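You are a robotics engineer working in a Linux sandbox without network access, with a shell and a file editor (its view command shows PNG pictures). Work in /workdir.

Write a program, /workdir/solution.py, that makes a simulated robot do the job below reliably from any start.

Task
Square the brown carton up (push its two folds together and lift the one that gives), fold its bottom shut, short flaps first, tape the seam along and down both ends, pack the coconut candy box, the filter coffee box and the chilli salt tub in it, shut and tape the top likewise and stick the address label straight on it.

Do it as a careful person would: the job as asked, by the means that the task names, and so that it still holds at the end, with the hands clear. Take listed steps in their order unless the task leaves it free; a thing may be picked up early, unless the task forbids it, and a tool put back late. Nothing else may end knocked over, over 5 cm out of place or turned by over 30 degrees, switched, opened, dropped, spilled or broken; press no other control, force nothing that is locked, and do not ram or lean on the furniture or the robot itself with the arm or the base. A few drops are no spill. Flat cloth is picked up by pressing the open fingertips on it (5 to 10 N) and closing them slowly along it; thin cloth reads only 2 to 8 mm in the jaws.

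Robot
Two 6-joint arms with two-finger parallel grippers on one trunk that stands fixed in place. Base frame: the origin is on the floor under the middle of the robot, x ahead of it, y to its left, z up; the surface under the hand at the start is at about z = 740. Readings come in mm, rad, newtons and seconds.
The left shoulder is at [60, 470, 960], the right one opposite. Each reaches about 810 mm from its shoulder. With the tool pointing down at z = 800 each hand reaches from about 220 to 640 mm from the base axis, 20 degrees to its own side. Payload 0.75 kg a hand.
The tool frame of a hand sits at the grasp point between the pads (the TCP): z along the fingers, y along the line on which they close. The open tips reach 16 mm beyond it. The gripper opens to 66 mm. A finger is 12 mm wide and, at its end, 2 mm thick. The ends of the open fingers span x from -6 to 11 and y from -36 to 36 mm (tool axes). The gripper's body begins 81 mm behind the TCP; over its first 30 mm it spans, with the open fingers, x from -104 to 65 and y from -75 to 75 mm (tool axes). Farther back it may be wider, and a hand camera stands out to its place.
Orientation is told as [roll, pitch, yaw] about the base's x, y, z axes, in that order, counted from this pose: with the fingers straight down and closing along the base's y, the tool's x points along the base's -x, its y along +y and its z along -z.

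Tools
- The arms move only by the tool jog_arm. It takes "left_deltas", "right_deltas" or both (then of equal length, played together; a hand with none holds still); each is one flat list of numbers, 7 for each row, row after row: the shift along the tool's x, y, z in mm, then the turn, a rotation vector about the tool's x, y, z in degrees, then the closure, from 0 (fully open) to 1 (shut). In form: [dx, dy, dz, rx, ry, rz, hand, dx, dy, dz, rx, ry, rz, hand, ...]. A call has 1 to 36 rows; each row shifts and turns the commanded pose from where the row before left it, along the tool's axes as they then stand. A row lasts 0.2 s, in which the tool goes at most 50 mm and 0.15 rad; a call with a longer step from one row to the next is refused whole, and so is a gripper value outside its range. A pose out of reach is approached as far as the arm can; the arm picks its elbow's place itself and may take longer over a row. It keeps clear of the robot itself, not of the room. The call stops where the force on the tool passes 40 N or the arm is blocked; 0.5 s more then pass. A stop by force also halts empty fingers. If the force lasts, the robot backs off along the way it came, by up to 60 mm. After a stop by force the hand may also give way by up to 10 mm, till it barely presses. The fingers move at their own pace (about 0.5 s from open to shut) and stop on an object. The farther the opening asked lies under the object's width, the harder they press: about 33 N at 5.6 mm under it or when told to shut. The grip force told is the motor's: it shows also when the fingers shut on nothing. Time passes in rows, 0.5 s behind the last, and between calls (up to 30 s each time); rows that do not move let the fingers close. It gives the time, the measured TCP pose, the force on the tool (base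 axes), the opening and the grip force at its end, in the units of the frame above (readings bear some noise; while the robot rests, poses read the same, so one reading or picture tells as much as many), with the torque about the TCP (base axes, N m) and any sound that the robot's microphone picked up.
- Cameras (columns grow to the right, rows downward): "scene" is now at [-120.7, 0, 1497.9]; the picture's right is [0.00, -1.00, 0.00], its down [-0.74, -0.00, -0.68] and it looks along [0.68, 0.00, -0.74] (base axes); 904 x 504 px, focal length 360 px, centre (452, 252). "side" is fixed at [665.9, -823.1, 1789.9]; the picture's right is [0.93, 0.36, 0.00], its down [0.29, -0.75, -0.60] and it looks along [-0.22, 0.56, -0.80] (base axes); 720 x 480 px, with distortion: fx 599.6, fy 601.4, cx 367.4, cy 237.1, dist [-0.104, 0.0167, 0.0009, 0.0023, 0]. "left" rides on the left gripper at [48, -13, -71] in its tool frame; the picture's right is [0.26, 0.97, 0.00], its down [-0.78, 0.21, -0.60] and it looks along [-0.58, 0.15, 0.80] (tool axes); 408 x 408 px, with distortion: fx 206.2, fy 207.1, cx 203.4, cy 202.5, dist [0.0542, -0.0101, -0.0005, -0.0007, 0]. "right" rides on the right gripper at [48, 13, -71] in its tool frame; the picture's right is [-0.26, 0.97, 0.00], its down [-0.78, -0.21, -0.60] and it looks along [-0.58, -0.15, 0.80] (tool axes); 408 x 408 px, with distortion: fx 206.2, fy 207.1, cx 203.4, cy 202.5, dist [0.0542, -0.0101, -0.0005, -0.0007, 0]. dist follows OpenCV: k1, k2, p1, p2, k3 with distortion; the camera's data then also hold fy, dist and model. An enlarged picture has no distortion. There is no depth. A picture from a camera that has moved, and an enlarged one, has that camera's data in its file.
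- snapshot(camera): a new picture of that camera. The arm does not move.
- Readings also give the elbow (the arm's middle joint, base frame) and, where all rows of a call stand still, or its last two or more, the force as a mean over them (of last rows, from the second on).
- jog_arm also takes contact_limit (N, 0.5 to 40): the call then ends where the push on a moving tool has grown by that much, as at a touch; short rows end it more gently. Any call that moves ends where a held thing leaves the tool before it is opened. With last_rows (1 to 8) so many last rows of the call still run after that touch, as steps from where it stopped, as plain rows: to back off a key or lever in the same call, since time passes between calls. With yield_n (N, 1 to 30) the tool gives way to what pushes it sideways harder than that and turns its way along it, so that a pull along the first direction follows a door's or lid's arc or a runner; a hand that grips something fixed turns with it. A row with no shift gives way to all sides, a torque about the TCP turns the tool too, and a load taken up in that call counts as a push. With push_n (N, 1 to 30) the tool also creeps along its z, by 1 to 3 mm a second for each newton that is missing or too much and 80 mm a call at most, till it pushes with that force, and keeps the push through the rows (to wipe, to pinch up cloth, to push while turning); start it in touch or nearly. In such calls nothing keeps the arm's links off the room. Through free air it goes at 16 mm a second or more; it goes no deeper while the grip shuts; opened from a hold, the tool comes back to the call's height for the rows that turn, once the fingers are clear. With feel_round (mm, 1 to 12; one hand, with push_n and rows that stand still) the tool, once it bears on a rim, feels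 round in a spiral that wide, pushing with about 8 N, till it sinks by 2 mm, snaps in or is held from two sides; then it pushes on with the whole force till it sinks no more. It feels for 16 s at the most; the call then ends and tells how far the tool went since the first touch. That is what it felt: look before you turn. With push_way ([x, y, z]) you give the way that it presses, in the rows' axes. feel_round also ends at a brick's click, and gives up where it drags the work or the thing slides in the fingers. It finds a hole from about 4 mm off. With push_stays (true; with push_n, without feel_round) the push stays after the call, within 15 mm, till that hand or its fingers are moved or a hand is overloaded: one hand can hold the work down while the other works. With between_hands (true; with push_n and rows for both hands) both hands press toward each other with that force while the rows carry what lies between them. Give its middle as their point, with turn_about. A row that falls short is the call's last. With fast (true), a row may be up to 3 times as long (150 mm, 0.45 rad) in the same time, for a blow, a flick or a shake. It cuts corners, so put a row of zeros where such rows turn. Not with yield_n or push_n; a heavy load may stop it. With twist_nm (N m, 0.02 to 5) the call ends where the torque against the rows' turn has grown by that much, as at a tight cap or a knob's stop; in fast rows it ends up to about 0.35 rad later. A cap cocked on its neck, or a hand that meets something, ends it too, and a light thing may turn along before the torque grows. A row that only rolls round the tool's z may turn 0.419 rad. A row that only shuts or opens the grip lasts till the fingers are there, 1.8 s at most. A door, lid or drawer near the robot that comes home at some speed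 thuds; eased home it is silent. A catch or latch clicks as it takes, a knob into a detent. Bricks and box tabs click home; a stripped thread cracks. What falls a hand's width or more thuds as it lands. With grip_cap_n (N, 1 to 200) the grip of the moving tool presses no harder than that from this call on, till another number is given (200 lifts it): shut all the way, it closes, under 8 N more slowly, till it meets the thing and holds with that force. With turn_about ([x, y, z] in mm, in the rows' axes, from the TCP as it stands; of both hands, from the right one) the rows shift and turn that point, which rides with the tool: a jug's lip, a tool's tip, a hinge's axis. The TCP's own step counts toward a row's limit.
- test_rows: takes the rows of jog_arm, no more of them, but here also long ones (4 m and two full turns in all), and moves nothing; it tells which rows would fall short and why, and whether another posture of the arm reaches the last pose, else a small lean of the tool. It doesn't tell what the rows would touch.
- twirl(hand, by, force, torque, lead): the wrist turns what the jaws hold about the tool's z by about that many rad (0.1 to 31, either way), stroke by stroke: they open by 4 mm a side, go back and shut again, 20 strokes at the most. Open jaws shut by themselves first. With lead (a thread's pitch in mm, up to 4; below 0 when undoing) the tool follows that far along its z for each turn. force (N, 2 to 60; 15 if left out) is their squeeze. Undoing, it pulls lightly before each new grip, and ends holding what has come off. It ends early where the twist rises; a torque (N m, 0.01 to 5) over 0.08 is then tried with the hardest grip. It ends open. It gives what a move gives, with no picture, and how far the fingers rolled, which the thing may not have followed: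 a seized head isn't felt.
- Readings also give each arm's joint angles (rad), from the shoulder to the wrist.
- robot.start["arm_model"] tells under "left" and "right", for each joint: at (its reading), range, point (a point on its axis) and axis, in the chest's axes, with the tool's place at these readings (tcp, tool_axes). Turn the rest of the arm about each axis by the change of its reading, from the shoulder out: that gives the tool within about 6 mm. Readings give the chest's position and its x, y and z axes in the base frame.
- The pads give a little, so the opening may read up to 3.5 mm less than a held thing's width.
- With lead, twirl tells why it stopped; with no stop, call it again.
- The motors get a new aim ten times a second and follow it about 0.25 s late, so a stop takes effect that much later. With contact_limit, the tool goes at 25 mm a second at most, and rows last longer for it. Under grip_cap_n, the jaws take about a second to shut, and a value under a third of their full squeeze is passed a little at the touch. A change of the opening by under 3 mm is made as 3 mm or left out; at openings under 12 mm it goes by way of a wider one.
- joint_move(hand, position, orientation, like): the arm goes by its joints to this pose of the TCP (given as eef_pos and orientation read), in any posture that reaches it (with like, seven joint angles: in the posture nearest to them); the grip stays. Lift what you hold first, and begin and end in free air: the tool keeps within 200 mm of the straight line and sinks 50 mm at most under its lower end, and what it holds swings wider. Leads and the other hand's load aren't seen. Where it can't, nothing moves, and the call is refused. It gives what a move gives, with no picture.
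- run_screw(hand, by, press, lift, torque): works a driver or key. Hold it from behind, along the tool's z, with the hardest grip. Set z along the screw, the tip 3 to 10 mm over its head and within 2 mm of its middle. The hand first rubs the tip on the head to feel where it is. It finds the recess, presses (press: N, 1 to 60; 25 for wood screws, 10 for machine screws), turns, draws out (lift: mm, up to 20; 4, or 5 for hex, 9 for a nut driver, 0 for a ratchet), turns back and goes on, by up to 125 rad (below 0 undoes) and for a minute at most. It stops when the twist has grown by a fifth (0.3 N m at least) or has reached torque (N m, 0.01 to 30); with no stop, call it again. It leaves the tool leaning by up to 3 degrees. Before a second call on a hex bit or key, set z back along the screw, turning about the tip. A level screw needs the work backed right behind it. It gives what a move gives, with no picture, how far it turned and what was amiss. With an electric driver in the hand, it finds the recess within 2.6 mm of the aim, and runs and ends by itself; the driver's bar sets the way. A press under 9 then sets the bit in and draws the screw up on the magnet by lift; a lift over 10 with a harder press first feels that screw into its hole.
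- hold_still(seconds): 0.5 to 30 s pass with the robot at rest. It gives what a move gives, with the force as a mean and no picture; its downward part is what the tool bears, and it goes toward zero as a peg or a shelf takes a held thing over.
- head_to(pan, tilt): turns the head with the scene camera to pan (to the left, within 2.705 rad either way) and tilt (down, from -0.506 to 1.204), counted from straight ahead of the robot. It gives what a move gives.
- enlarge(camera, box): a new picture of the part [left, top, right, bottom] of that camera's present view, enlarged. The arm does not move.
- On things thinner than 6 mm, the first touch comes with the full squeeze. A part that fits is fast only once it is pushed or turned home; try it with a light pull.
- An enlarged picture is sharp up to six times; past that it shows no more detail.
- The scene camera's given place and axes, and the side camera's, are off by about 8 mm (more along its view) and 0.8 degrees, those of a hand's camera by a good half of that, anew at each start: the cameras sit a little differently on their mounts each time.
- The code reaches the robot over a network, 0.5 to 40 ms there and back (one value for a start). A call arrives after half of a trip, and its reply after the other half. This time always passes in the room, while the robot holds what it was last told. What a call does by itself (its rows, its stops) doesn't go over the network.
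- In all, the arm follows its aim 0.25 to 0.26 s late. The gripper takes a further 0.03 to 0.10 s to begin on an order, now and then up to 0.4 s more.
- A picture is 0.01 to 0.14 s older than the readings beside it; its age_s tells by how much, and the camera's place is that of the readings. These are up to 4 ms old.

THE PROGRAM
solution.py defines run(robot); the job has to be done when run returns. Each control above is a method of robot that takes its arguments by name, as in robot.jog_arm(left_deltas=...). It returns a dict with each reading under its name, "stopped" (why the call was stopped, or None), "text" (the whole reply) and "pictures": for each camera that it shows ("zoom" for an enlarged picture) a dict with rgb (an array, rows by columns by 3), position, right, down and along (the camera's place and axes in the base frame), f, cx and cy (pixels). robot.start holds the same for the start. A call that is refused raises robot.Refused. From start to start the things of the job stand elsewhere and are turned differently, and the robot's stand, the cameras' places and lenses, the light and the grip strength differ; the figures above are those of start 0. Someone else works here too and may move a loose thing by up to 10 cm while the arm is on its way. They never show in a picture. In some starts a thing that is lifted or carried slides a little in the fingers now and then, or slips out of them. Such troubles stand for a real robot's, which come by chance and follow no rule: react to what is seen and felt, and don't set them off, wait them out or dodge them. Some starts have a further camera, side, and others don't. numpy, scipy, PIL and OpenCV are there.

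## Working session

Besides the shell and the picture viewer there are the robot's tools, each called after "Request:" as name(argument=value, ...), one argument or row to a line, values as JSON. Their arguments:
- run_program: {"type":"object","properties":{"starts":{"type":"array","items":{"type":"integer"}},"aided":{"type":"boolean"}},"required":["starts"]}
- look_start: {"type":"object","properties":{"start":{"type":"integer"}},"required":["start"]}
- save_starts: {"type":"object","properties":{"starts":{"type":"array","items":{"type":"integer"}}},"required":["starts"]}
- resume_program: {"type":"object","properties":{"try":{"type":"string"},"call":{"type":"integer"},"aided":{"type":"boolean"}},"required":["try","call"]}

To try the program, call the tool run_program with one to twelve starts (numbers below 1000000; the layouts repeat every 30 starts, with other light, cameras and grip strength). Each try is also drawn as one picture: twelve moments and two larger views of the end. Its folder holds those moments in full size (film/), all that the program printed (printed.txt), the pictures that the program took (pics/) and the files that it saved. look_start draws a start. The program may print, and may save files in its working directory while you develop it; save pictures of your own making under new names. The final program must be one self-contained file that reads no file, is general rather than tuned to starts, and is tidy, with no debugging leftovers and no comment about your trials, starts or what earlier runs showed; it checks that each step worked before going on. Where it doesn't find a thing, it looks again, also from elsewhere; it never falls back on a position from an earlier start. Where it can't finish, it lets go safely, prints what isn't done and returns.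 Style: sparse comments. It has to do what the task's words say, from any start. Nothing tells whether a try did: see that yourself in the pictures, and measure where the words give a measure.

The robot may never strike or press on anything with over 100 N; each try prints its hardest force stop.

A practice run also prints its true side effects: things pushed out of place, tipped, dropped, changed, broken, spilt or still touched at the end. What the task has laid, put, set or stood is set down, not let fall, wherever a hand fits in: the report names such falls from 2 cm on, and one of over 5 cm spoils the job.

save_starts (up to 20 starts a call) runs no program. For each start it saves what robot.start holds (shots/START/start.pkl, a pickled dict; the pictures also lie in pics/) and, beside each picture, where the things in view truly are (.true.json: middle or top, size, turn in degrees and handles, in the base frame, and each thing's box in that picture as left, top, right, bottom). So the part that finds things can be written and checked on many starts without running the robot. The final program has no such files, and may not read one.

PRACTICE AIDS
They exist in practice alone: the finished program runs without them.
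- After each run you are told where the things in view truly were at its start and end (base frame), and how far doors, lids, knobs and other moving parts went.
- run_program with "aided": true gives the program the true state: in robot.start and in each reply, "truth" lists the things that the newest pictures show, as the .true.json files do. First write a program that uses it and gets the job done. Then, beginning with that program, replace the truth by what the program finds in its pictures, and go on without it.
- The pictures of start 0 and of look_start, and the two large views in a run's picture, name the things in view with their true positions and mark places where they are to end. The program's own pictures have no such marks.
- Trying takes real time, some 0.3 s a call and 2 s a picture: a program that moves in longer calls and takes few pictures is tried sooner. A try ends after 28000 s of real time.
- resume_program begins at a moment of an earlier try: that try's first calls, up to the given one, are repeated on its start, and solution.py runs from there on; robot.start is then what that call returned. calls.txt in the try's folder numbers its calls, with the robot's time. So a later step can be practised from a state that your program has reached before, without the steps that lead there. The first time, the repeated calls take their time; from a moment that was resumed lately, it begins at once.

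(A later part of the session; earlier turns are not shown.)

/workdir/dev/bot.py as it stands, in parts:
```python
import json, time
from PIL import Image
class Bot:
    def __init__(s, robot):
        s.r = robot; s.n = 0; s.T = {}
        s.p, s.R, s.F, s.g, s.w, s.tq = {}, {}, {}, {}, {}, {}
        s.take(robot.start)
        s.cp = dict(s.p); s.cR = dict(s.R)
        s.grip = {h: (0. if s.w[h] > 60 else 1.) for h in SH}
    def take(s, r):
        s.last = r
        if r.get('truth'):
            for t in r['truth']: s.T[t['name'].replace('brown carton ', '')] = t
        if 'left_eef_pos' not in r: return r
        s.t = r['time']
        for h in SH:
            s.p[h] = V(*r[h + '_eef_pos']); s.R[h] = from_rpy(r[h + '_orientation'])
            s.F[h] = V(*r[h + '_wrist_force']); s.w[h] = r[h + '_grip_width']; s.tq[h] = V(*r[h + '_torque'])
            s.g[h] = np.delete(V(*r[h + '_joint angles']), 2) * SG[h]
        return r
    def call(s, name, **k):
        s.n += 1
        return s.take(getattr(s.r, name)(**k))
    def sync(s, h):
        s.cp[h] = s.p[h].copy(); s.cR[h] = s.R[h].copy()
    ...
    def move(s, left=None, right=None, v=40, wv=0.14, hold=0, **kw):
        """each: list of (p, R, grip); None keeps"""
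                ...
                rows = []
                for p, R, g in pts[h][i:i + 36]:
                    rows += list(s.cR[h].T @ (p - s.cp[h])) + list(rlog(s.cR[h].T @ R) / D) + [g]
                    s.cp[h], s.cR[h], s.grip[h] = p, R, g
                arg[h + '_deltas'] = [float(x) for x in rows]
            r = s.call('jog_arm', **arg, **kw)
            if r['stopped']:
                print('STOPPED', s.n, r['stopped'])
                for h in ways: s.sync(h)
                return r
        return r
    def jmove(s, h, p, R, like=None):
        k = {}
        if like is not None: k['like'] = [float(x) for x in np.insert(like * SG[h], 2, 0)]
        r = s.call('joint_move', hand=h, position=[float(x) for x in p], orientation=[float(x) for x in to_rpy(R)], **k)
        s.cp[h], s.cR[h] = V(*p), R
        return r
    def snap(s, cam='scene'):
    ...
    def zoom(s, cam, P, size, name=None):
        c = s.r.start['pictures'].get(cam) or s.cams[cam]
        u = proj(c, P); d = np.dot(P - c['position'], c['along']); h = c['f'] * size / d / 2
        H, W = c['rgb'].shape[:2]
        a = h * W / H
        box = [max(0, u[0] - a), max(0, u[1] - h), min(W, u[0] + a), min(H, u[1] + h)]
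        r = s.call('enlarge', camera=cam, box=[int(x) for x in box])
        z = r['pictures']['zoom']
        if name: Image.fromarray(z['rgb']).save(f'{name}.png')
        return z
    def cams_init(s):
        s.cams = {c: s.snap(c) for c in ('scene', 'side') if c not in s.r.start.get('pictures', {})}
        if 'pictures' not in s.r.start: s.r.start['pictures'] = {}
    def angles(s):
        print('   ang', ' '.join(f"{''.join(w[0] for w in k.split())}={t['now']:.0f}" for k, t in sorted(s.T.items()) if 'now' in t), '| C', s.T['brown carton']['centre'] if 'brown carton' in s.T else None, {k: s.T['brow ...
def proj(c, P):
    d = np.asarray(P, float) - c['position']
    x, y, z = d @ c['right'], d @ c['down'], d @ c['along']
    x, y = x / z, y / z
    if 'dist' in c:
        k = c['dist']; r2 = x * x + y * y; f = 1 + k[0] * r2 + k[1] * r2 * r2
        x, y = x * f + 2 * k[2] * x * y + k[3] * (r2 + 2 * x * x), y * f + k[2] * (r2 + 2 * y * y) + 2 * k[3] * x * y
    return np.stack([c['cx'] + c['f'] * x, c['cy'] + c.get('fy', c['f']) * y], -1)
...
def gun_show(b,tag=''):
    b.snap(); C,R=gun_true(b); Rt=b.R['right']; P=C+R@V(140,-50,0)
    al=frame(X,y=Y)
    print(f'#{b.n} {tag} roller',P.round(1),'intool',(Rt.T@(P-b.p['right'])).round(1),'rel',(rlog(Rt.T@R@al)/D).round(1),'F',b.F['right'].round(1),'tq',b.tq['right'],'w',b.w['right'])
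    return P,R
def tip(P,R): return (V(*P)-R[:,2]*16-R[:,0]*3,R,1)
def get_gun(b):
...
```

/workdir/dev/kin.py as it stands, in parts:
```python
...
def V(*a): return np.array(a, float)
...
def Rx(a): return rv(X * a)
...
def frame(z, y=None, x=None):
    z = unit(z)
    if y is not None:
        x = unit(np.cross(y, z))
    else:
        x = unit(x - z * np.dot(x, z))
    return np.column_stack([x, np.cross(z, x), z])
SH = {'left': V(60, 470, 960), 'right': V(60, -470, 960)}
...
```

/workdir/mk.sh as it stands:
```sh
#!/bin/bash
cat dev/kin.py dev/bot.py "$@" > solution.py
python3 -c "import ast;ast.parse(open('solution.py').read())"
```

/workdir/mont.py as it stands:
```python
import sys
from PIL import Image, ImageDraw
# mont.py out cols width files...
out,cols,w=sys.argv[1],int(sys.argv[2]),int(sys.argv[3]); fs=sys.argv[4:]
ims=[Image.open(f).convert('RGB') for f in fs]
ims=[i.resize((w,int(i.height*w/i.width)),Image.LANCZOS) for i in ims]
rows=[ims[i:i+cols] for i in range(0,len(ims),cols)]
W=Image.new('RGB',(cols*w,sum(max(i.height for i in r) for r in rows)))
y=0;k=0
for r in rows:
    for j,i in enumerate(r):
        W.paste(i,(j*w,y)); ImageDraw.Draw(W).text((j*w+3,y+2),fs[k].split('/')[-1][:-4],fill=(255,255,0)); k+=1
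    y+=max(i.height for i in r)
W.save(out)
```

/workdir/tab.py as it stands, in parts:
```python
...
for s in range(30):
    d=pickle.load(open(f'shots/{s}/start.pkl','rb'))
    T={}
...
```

Request:
run_program(
  starts=[14],
  aided=true,
)

```text
start 14: the program ran to its end; ended at 39 s after 37 calls; force stops 0; side effects: parcel left is still touched; parcel gun is still touched; picture: runs/014_start14/film.png
truly, at the start (base frame, mm): brown carton middle [400.0, -70.0, 742.0], turned -90.0 degrees; coconut candy box middle [340.0, 151.0, 757.0], turned -47.0 degrees; brown carton inside top [355.0, -70.0, 823.0], turned -90.0 degrees; filter coffee box middle [300.0, 336.0, 760.0], turned 100.0 degrees; chilli salt tub middle [428.0, 280.0, 763.0], turned 5.0 degrees; address label middle [505.0, 210.0, 815.0], turned -90.0 degrees; brown carton left bottom flap middle [313.0, -40.0, 748.0], turned to 0.0 degrees (shut 90.0, open 0.0); brown carton front bottom flap middle [309.0, -70.0, 742.0], turned to 0.0 degrees (shut 90.0, open 0.0); brown carton left wall middle [400.0, -40.0, 748.0], turned to 2.0 degrees (shut 90.0, open 0.0); brown carton back bottom flap middle [309.0, -230.0, 751.0], turned to 0.0 degrees (shut 90.0, open 0.0); brown carton back wall middle [400.0, -230.0, 751.0], turned to 178.0 degrees (shut 90.0, open 0.0); brown carton right bottom flap middle [313.0, -260.0, 745.0], turned to -0.0 degrees (shut 90.0, open 0.0); brown carton left top flap middle [487.0, -40.0, 748.0], turned to 0.0 degrees (shut 90.0, open 0.0); brown carton front top flap middle [491.0, -70.0, 742.0], turned to 0.0 degrees (shut 90.0, open 0.0); brown carton right wall middle [400.0, -260.0, 745.0], turned to 2.0 degrees (shut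 90.0, open 0.0); brown carton back top flap middle [491.0, -230.0, 751.0], turned to 0.0 degrees (shut 90.0, open 0.0)
truly, at the end (base frame, mm): brown carton middle [403.0, -74.0, 742.0], turned -90.0 degrees; coconut candy box middle [340.0, 151.0, 757.0], turned -47.0 degrees; brown carton inside top [358.0, -74.0, 823.0], turned -90.0 degrees; filter coffee box middle [300.0, 336.0, 760.0], turned 100.0 degrees; chilli salt tub middle [428.0, 280.0, 763.0], turned 5.0 degrees; address label middle [505.0, 210.0, 815.0], turned -90.0 degrees; brown carton left wall middle [403.0, -44.0, 748.0], turned to 2.0 degrees (shut 90.0, open 0.0); brown carton left bottom flap middle [315.0, -44.0, 748.0], turned to 0.0 degrees (shut 90.0, open 0.0); brown carton left top flap middle [490.0, -44.0, 748.0], turned to 0.0 degrees (shut 90.0, open 0.0); brown carton front bottom flap middle [311.0, -74.0, 742.0], turned to 0.0 degrees (shut 90.0, open 0.0); brown carton front top flap middle [494.0, -74.0, 742.0], turned to 0.0 degrees (shut 90.0, open 0.0); red tape gun middle [416.0, -300.0, 907.0], turned 99.0 degrees; brown carton back wall middle [402.0, -234.0, 751.0], turned to 178.0 degrees (shut 90.0, open 0.0); brown carton back bottom flap middle [311.0, -234.0, 751.0], turned to 0.0 degrees (shut 90.0, open 0.0); brown carton back top flap middle [494.0, -234.0, 751.0], turned to 0.0 degrees (shut 90.0, open 0.0); label feeder middle [531.0, 210.0, 777.0], turned -90.0 degrees
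truly, parts that move: brown carton left bottom flap turns from 90 (shut) to 0 (open) degrees: 0 at the start, 0 to 0 on the way, 0 at the end; brown carton front bottom flap turns from 90 (shut) to 0 (open) degrees: 0 at the start, 0 to 0 on the way, 0 at the end; brown carton left wall turns from 90 (shut) to 0 (open) degrees: 2 at the start, 2 to 2 on the way, 2 at the end; brown carton back bottom flap turns from 90 (shut) to 0 (open) degrees: 0 at the start, 0 to 0 on the way, 0 at the end; brown carton back wall turns from 90 (shut) to 0 (open) degrees: 178 at the start, 178 to 178 on the way, 178 at the end; brown carton right bottom flap turns from 90 (shut) to 0 (open) degrees: -0 at the start, -0 to -0 on the way, -0 at the end; brown carton left top flap turns from 90 (shut) to 0 (open) degrees: 0 at the start, 0 to 0 on the way, 0 at the end; brown carton front top flap turns from 90 (shut) to 0 (open) degrees: 0 at the start, 0 to 0 on the way, 0 at the end
#9  roller [ 566.5 -507.7  769. ] intool [-217.9  -29.8   59.7] rel [ -1.3 -74.1  -2.6] F [-0.7  0.8  2. ] tq [-0.11 -0.13 -0.15] w 21.6
#12  roller [ 589.  -474.6  811.3] intool [-125.1  -15.9  202.4] rel [ -2.8 -30.3  -4.7] F [13.   1.  -2.1] tq [-0.17  0.14 -0.13] w 21.6
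#14  roller [ 570.8 -489.9  800.8] intool [ 11.6 -30.3 239. ] rel [-1.3  6.2 -5.4] F [10.  -0.2 -1.9] tq [-0.21  0.36 -0.05] w 21.6
#16  roller [ 542.2 -497.6  794.3] intool [ 15.1 -29.  238.7] rel [-1.4  6.9 -4.2] F [-9.2 -0.7 -8.1] tq [-0.13 -0.03  0.06] w 21.6
#18  roller [ 449.2 -510.5  781.3] intool [ 14.1 -24.2 241.1] rel [-2.   6.4 -5.5] F [-10.1  -0.4  -7.7] tq [-0.09 -0.11  0.15] w 21.6
#21 -140 820 30 roller [ 392.6 -146.9  815.3] intool [ 17.6 -20.5 235.5] rel [-2.3  7.6 -5.4] F [10.9  3.3 -2.5] tq [-0.5  -0.04  0.15] w 21.6
#23 -140 770 30 roller [ 397.8 -145.6  774.2] intool [ 15.3 -22.1 235.6] rel [-2.   7.1 -4.3] F [ 1.3 -1.1 -0.1] tq [-0.51  0.08  0.02] w 21.6
#26 -140 760 30 roller [ 398.8 -141.3  767.7] intool [ 16.  -20.8 236.2] rel [-2.5  7.3 -4.1] F [ 1.8 -0.5  1.1] tq [-0.33  0.09  0.05] w 21.6
#28 -140 750 30 roller [ 402.7 -133.   767.3] intool [ 15.7 -20.1 236.5] rel [-2.6  7.2 -4.6] F [1.1 0.3 8.1] tq [0.29 0.2  0.04] w 21.6
#30 -170 750 30 roller [ 403.1 -144.3  766.3] intool [  8.9  -1.1 236.7] rel [-7.2  5.3 -4.7] F [8.4 4.  0.1] tq [ 0.29 -0.11 -0.13] w 22.6
#33 -220 750 30 roller [ 404.9 -193.2  766.7] intool [  8.   -1.  236.7] rel [-7.5  5.3 -4.9] F [8.7 3.3 0.1] tq [ 0.29 -0.06 -0.13] w 22.6
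#35 -280 750 30 roller [ 405.6 -251.2  767. ] intool [  6.4  -0.6 237.5] rel [-7.5  4.8 -4.2] F [7.6 1.3 0.1] tq [ 0.38 -0.09 -0.18] w 22.6
```

```bash
cd /workdir; python3 mont.py v/a.png 2 640 runs/014_start14/a[0-3].png
```

```text
(no output)
```

View /workdir/v/a.png

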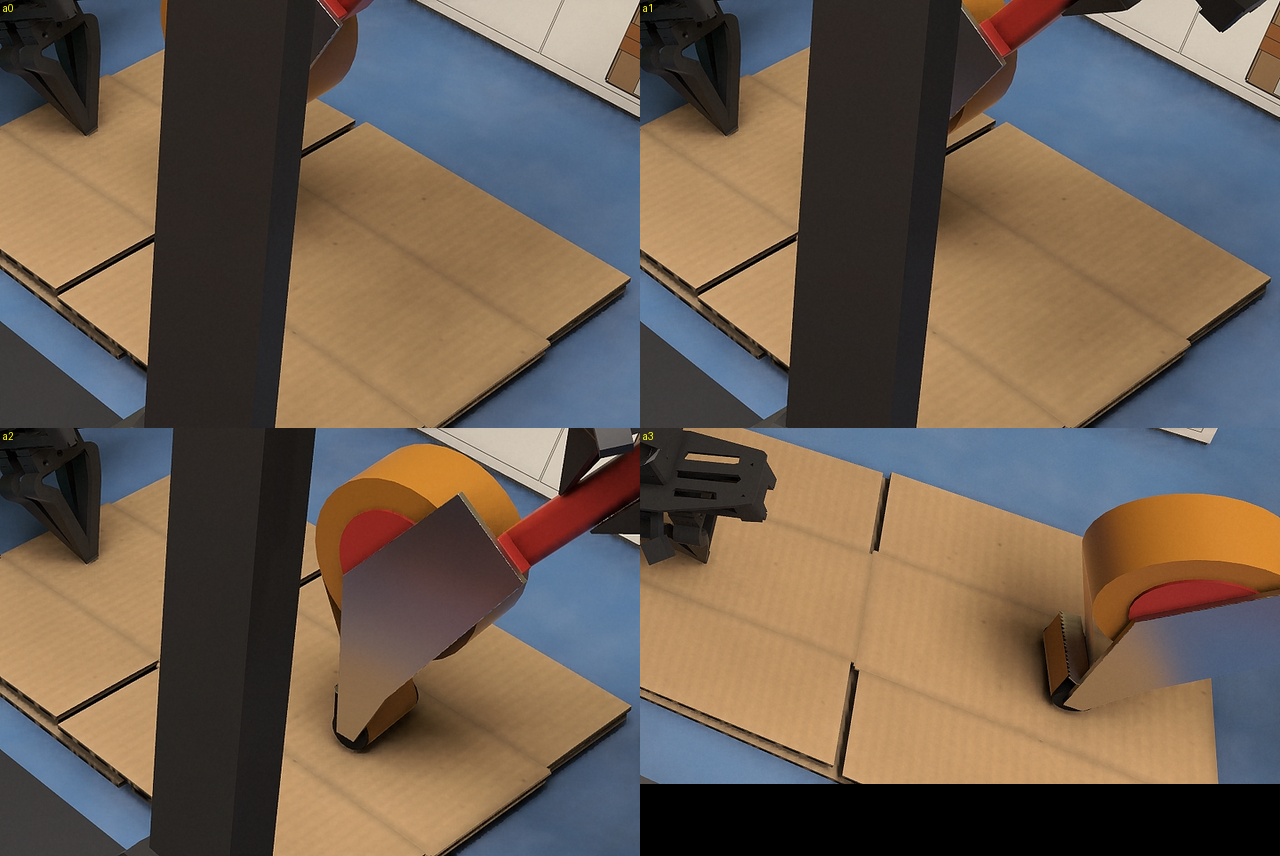

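```bash
cd /workdir; python3 - <<'E'
s=open('dev/bot.py').read()
s=s.replace("""        s.grip = {h: (0. if s.w[h] > 60 else 1.) for h in SH}
""","""        s.grip = {h: (0. if s.w[h] > 60 else 1.) for h in SH}
        s.cams = {c: {k: (v if k != 'rgb' else np.zeros(v.shape[:2] + (0,))) for k, v in p.items()} for c, p in robot.start.get('pictures', {}).items()}
        if s.t > 0: s.restore()
    def key(s): return (round(s.t, 1), tuple(s.p['left']), tuple(s.p['right']))
    def dump(s):
        with open('state.pkl', 'ab') as f: pickle.dump((s.key(), {k: v for k, v in s.__dict__.items() if k not in ('r', 'last')}), f)
    def restore(s):
        for fn in sorted(glob.glob('../*/state.pkl'), reverse=True):
            with open(fn, 'rb') as f:
                while True:
                    try: k, d = pickle.load(f)
                    except EOFError: break
                    if k == s.key():
                        s.__dict__.update(d); print('restored', fn, s.n); return
        print('NOT RESTORED')
""")
s=s.replace("import json, time","import json, time, pickle, glob")
s=s.replace("""                for h in ways: s.sync(h)
                return r
""","""                for h in ways: s.sync(h)
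                s.dump()
                return r
            s.dump()
""")
s=s.replace("s.cp[h], s.cR[h] = V(*p), R\n","s.cp[h], s.cR[h] = V(*p), R; s.dump()\n")
s=s.replace("c = s.r.start['pictures'].get(cam) or s.cams[cam]","c = s.cams[cam]")
a=s.index("    def cams_init"); b=s.index("    def angles")
s=s[:a]+"    def cams_init(s): pass\n"+s[b:]
open('dev/bot.py','w').write(s)
E
cat > dev/e5.py <<'E'
def run(robot):
    b = Bot(robot)
    RL=frame(V(0.15,-0.5,-0.85),x=-X)
    b.move(left=tip((400,0,850),RL))
    P,R=get_gun(b)
    off=b.R['right'].T@(P-b.p['right']); rel=b.R['right'].T@R
    b.move(left=tip((400,0,738),RL),v=15)
    def go(y,z,lean,**k):
        R=Rx(lean*D)@np.column_stack([-Z,Y,X])@rel.T
        b.move(right=(V(400,y,z)-R@off,R),**k); gun_show(b,f'{y} {z} {lean}')
    for i,lean in enumerate((30,0,-25,-42)):
        go(-150,820,lean,v=20,wv=.08)
        go(-150,760,lean,v=10)
        go(-150,740,lean,v=5,hold=3)
        go(-220,740,lean,v=5)
        b.zoom('scene',V(400,-200,780),160,f'a{i}')
        go(-220,820,lean,v=10)
E
./mk.sh dev/e5.py
```

```text
(no output)
```

Request:
run_program(
  starts=[14],
  aided=true,
)

```text
start 14: the program ran to its end; ended at 73 s after 63 calls; force stops 0; side effects: parcel left is still touched; parcel gun is still touched; picture: runs/015_start14/film.png
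truly, at the start (base frame, mm): brown carton middle [400.0, -70.0, 742.0], turned -90.0 degrees; coconut candy box middle [340.0, 151.0, 757.0], turned -47.0 degrees; brown carton inside top [355.0, -70.0, 823.0], turned -90.0 degrees; filter coffee box middle [300.0, 336.0, 760.0], turned 100.0 degrees; chilli salt tub middle [428.0, 280.0, 763.0], turned 5.0 degrees; address label middle [505.0, 210.0, 815.0], turned -90.0 degrees; brown carton left bottom flap middle [313.0, -40.0, 748.0], turned to 0.0 degrees (shut 90.0, open 0.0); brown carton front bottom flap middle [309.0, -70.0, 742.0], turned to 0.0 degrees (shut 90.0, open 0.0); brown carton left wall middle [400.0, -40.0, 748.0], turned to 2.0 degrees (shut 90.0, open 0.0); brown carton back bottom flap middle [309.0, -230.0, 751.0], turned to 0.0 degrees (shut 90.0, open 0.0); brown carton back wall middle [400.0, -230.0, 751.0], turned to 178.0 degrees (shut 90.0, open 0.0); brown carton right bottom flap middle [313.0, -260.0, 745.0], turned to -0.0 degrees (shut 90.0, open 0.0); brown carton left top flap middle [487.0, -40.0, 748.0], turned to 0.0 degrees (shut 90.0, open 0.0); brown carton front top flap middle [491.0, -70.0, 742.0], turned to 0.0 degrees (shut 90.0, open 0.0); brown carton right wall middle [400.0, -260.0, 745.0], turned to 2.0 degrees (shut 90.0, open 0.0); brown carton back top flap middle [491.0, -230.0, 751.0], turned to 0.0 degrees (shut 90.0, open 0.0)
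truly, at the end (base frame, mm): brown carton middle [404.0, -75.0, 742.0], turned -90.0 degrees; coconut candy box middle [340.0, 151.0, 757.0], turned -47.0 degrees; brown carton inside top [359.0, -75.0, 823.0], turned -90.0 degrees; filter coffee box middle [300.0, 336.0, 760.0], turned 100.0 degrees; chilli salt tub middle [428.0, 280.0, 763.0], turned 5.0 degrees; address label middle [505.0, 210.0, 815.0], turned -90.0 degrees; brown carton left wall middle [404.0, -45.0, 748.0], turned to 2.0 degrees (shut 90.0, open 0.0); brown carton left bottom flap middle [317.0, -45.0, 748.0], turned to 0.0 degrees (shut 90.0, open 0.0); brown carton left top flap middle [491.0, -46.0, 748.0], turned to 0.0 degrees (shut 90.0, open 0.0); brown carton front bottom flap middle [312.0, -75.0, 742.0], turned to 0.0 degrees (shut 90.0, open 0.0); brown carton front top flap middle [495.0, -76.0, 742.0], turned to 0.0 degrees (shut 90.0, open 0.0); red tape gun middle [393.0, -180.0, 873.0], turned -100.0 degrees; brown carton back wall middle [403.0, -235.0, 751.0], turned to 178.0 degrees (shut 90.0, open 0.0); brown carton back bottom flap middle [311.0, -235.0, 751.0], turned to 0.0 degrees (shut 90.0, open 0.0); brown carton back top flap middle [494.0, -236.0, 751.0], turned to 0.0 degrees (shut 90.0, open 0.0); brown carton right wall middle [402.0, -266.0, 745.0], turned to 2.0 degrees (shut 90.0, open 0.0)
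truly, parts that move: brown carton left bottom flap turns from 90 (shut) to 0 (open) degrees: 0 at the start, 0 to 0 on the way, 0 at the end; brown carton front bottom flap turns from 90 (shut) to 0 (open) degrees: 0 at the start, 0 to 0 on the way, 0 at the end; brown carton left wall turns from 90 (shut) to 0 (open) degrees: 2 at the start, 2 to 2 on the way, 2 at the end; brown carton back bottom flap turns from 90 (shut) to 0 (open) degrees: 0 at the start, 0 to 0 on the way, 0 at the end; brown carton back wall turns from 90 (shut) to 0 (open) degrees: 178 at the start, 178 to 178 on the way, 178 at the end; brown carton right bottom flap turns from 90 (shut) to 0 (open) degrees: -0 at the start, -0 to -0 on the way, -0 at the end; brown carton left top flap turns from 90 (shut) to 0 (open) degrees: 0 at the start, 0 to 0 on the way, 0 at the end; brown carton front top flap turns from 90 (shut) to 0 (open) degrees: 0 at the start, 0 to 0 on the way, 0 at the end
6] rel [-5.1  8.  -4. ] F [ 2.  -0.5  9.7] tq [0.6  0.02 0.01] w 21.8
#27 -220 740 30 roller [ 409.7 -183.9  766.7] intool [ 13.7   5.9 236.7] rel [-9.2  6.4 -3.3] F [5.7 4.1 5.3] tq [ 0.77 -0.04 -0.1 ] w 22.9
#30 -220 820 30 roller [ 395.7 -221.2  812. ] intool [  8.2 -18.8 236.9] rel [-2.7  5.3 -4.2] F [  0.2   0.8 -10.3] tq [-0.22 -0.1   0.01] w 21.6
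#32 -150 820 0 roller [ 390.2 -153.2  816.1] intool [ 23.1 -24.  238.7] rel [-2.1  7.8 -4.2] F [ -9.7 -10.2  -9.3] tq [0.   0.07 0.11] w 21.6
#34 -150 760 0 roller [ 394.9 -153.5  766.6] intool [ 25.2 -28.5 237.9] rel [-0.8  8.  -2.6] F [ 6.2  7.2 10.1] tq [-0.54  0.32  0.04] w 21.8
#36 -150 740 0 roller [ 400.1 -170.9  765.8] intool [ 21.5 -49.3 234.1] rel [ 4.1  8.  -6.5] F [ 2.   4.3 20.2] tq [-1.47  0.86 -0.07] w 22.9
#38 -220 740 0 roller [ 403.  -225.7  766.4] intool [ 24.2 -48.5 233.6] rel [ 4.2  8.1 -2.8] F [ 2.7  6.3 18.9] tq [-0.61  0.04 -0.11] w 22.9
#41 -220 820 0 roller [ 384.8 -248.   818.9] intool [ 22.3 -49.  234. ] rel [ 4.2  7.7 -4.5] F [-5.3 -3.5 -9.2] tq [-0.02 -0.1  -0.1 ] w 22.9
#43 -150 820 -25 roller [ 398.4 -168.3  815.2] intool [ 17.9 -16.5 235.7] rel [-4.1  7.6 -7.6] F [-5.7 -7.6 -5.3] tq [0.19 0.   0.  ] w 21.6
#45 -150 760 -25 roller [ 391.9 -193.   766. ] intool [ 22.8 -49.5 235.2] rel [ 4.1  8.4 -6.1] F [10.1 15.2  6.5] tq [-0.64  0.01  0.1 ] w 22.9
#47 -150 740 -25 roller [ 391.2 -196.2  767. ] intool [ 23.9 -56.  233.6] rel [ 5.9  8.2 -3.8] F [ 5.  11.  18.5] tq [-2.19  0.79 -0.17] w 23.7
#49 -220 740 -25 roller [ 395.5 -277.7  766.8] intool [ 21.6 -75.5 228. ] rel [10.5  7.3 -2.1] F [ 3.5  8.9 17.7] tq [-2.42  0.38 -0.29] w 29.4
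#52 -220 820 -25 roller [ 381.3 -253.2  789.9] intool [ 26.7 -29.2 239. ] rel [-0.9  9.2 -5.4] F [ 1.  1. -9.] tq [ 0.2  -0.06 -0.01] w 21.8
#54 -150 820 -42 roller [ 395.7 -212.2  807.1] intool [ 20.7 -24.8 236.6] rel [-2.1  8.7 -5.7] F [ -6.7 -11.2  -6.9] tq [0.32 0.01 0.02] w 21.8
#56 -150 760 -42 roller [ 398.6 -213.2  766.3] intool [ 20.1 -43.5 237.5] rel [ 2.8  8.2 -5.8] F [1.1 1.1 5. ] tq [-0.76  0.09  0.01] w 22.6
#58 -150 740 -42 roller [ 396.9 -222.3  764.8] intool [ 18.2 -55.9 235. ] rel [ 5.8  7.3 -2.1] F [ -8.5 -10.9  10.2] tq [-2.24  0.4  -0.14] w 24.2
#60 -220 740 -42 roller [ 417.4 -305.4  772.8] intool [-10.2 -96.4 220.6] rel [15.1 -5.5 20.5] F [ 3.8 13.5 12.9] tq [-1.99  0.16 -0.15] w 31.2
#63 -220 820 -42 roller [ 382.4 -285.6  768.9] intool [ 27.2 -25.6 241.9] rel [-1.7 10.8 -5.1] F [ 2.6  3.5 -8.3] tq [ 0.34  0.02 -0.04] w 21.6
```

```bash
cd /workdir; python3 mont.py v/a.png 2 640 runs/015_start14/a[0-3].png
```

```text
(no output)
```

View /workdir/v/a.png

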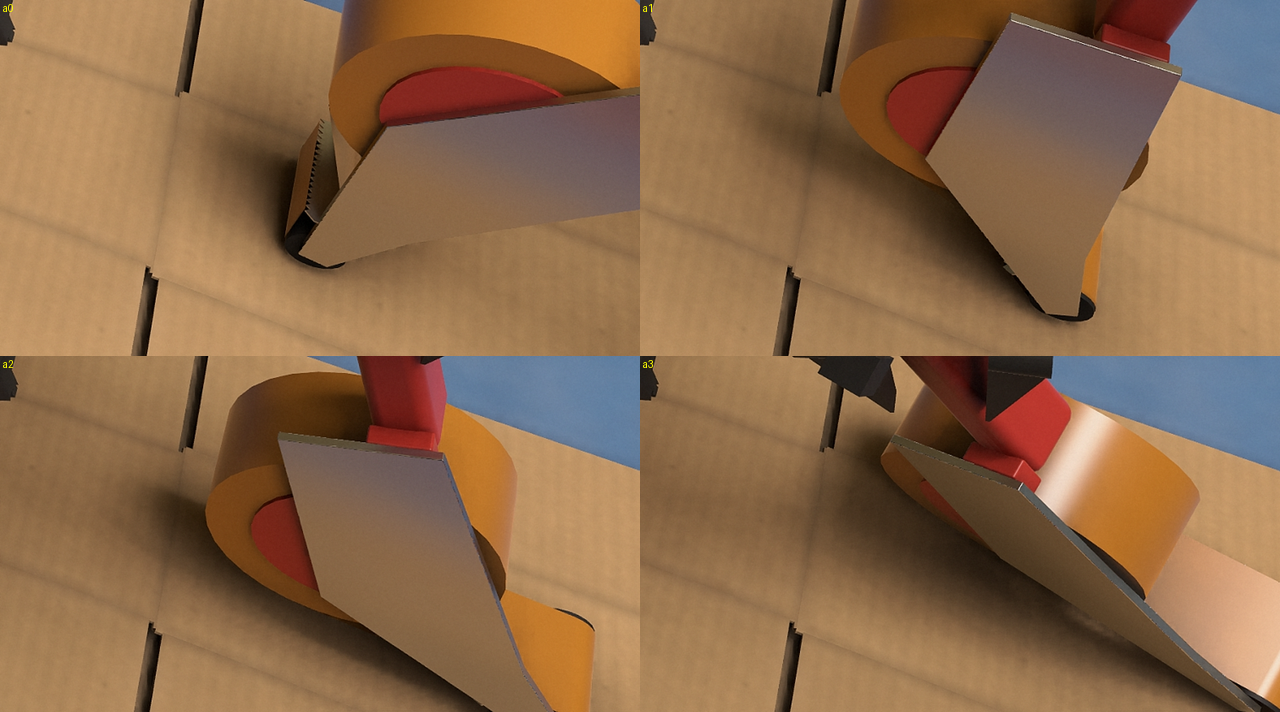

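```bash
cd /workdir
cat > /tmp/a.py <<'E'
exec(open('dev/kin.py').read()+open('dev/bot.py').read())
ims=[]
for s in range(30):
    d=pickle.load(open(f'shots/{s}/start.pkl','rb')); c=d['pictures']['scene']
    sc=4.0
    xs=np.arange(900,130,-sc); ys=np.arange(480,-800,-sc)
    P=xs[:,None,None]*X+ys[None,:,None]*Y+Z*745
    u=proj(c,P).astype(np.float32)
    im=cv2.remap(c['rgb'],u[...,0],u[...,1],cv2.INTER_LINEAR)
    im=np.clip(im*(110./im.mean()),0,255).astype(np.uint8)
    for x in (200,400,600,800): im[int((900-x)/sc),::4]=(0,255,0)
    for y in range(-600,500,200): im[::4,int((480-y)/sc)]=(0,255,0) if y else (255,0,0)
    cv2.putText(im,str(s),(3,14),0,0.5,(255,255,255)); ims.append(im)
Image.fromarray(np.vstack([np.hstack(ims[i:i+5]) for i in range(0,30,5)])).save('v/a.png')
# trunk plate: triangulate edge from start 0
d=pickle.load(open('shots/0/start.pkl','rb'))
def ray(c,u,v):
    K=np.array([[c['f'],0,c['cx']],[0,c.get('fy',c['f']),c['cy']],[0,0,1]])
    x,y=cv2.undistortPoints(np.array([[[u,v]]],float),K,c.get('dist'))[0,0]
    return c['along']+x*c['right']+y*c['down']
for z in (840,860,880,900):
    o=[]
    for cam,u,v in (('scene',452,370),('scene',757,370),('scene',146,371),('side',155,400),('side',300,175)):
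        c=d['pictures'][cam]; r=ray(c,u,v); o.append((c['position']+r*(z-c['position'][2])/r[2]).round())
    print(o)
E
python3 /tmp/a.py
```

```text
[array([177.,   0., 840.]), array([ 178., -582.,  840.]), array([175., 583., 840.]), array([ 199., -607.,  840.]), array([213., -59., 840.])]
[array([168.,   0., 860.]), array([ 168., -564.,  860.]), array([166., 565., 860.]), array([ 209., -612.,  860.]), array([222., -75., 860.])]
[array([159.,   0., 880.]), array([ 159., -546.,  880.]), array([157., 547., 880.]), array([ 219., -616.,  880.]), array([232., -91., 880.])]
[array([150.,   0., 900.]), array([ 150., -529.,  900.]), array([148., 530., 900.]), array([ 229., -621.,  900.]), array([ 241., -107.,  900.])]
```

View /workdir/v/a.png

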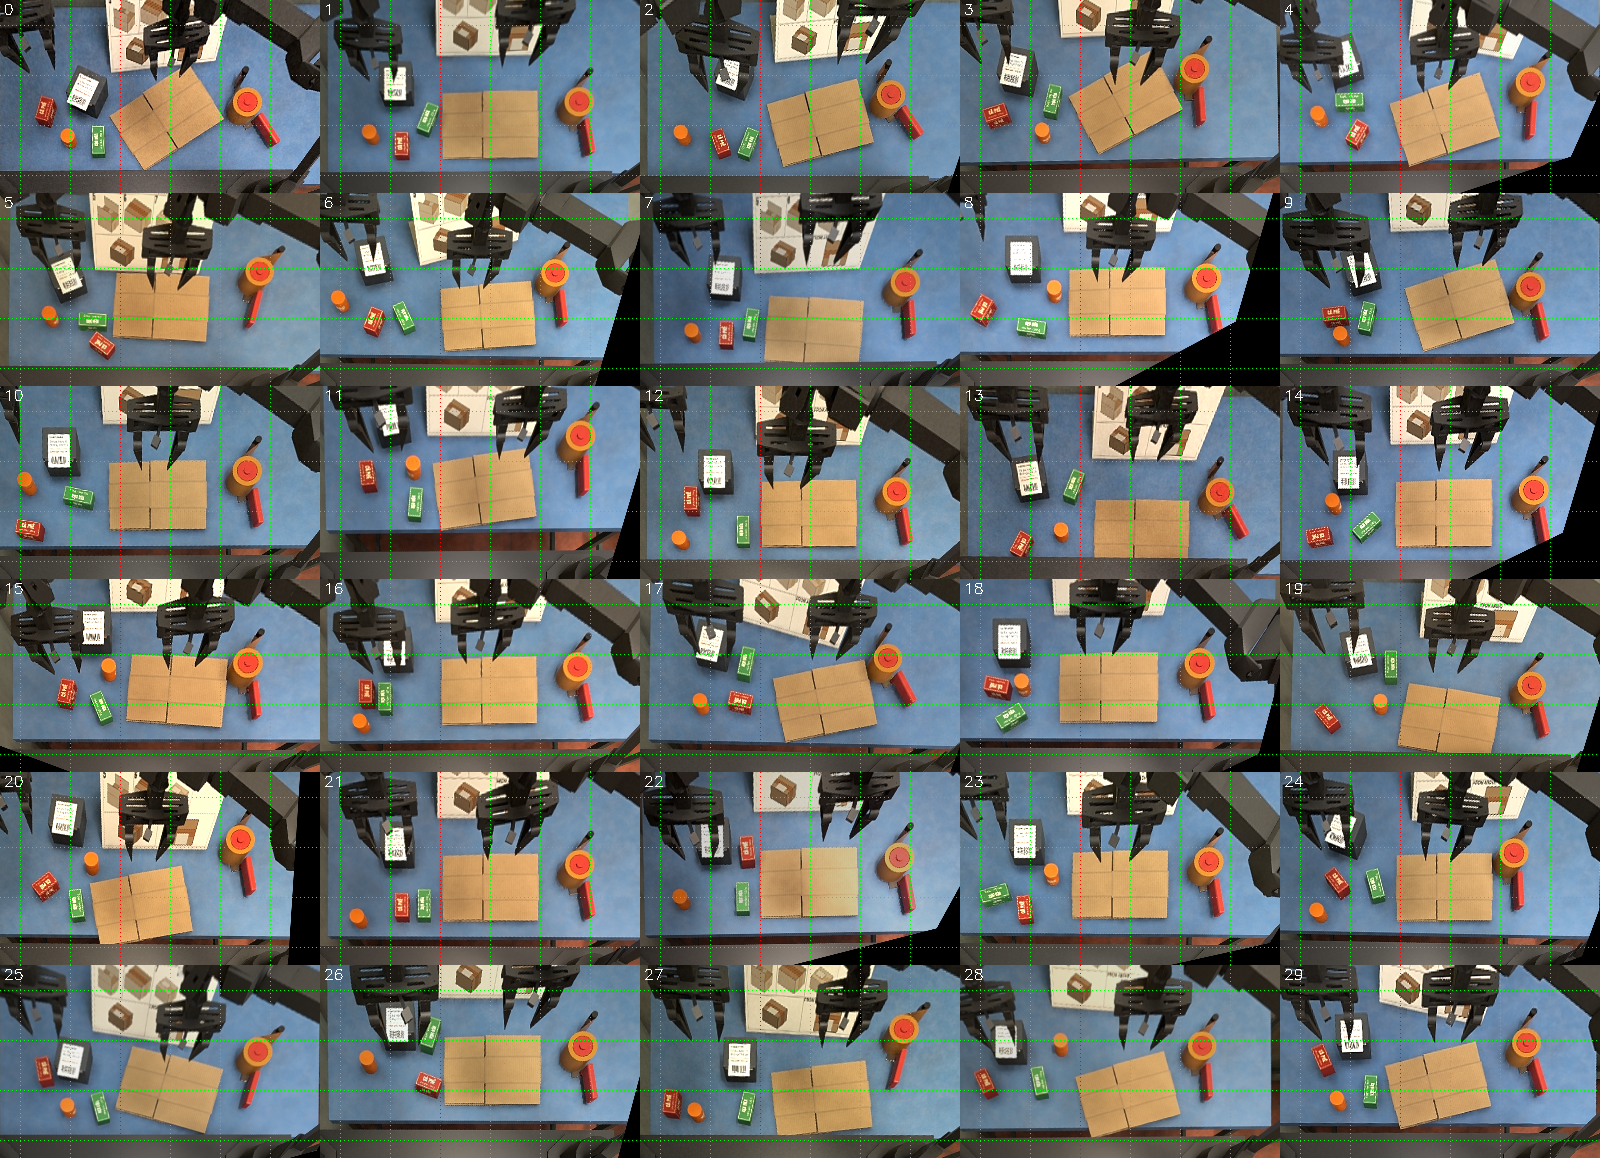

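```bash
cd /workdir; ls; cat mk.sh; ls dev runs
```

```text
dev
mk.sh
mont.py
pics
runs
shots
solution.py
start0
tab.py
v
#!/bin/bash
cat dev/kin.py dev/bot.py "$@" > solution.py
python3 -c "import ast;ast.parse(open('solution.py').read())"
dev:
bot.py
e1.py
e2.py
e3.py
e4.py
e5.py
kin.py

runs:
003_start0
004_start0
005_start1
006_start14
007_start1
008_start14
009_start14
010_start14
011_start14
012_start14
013_start14
014_start14
015_start14
```

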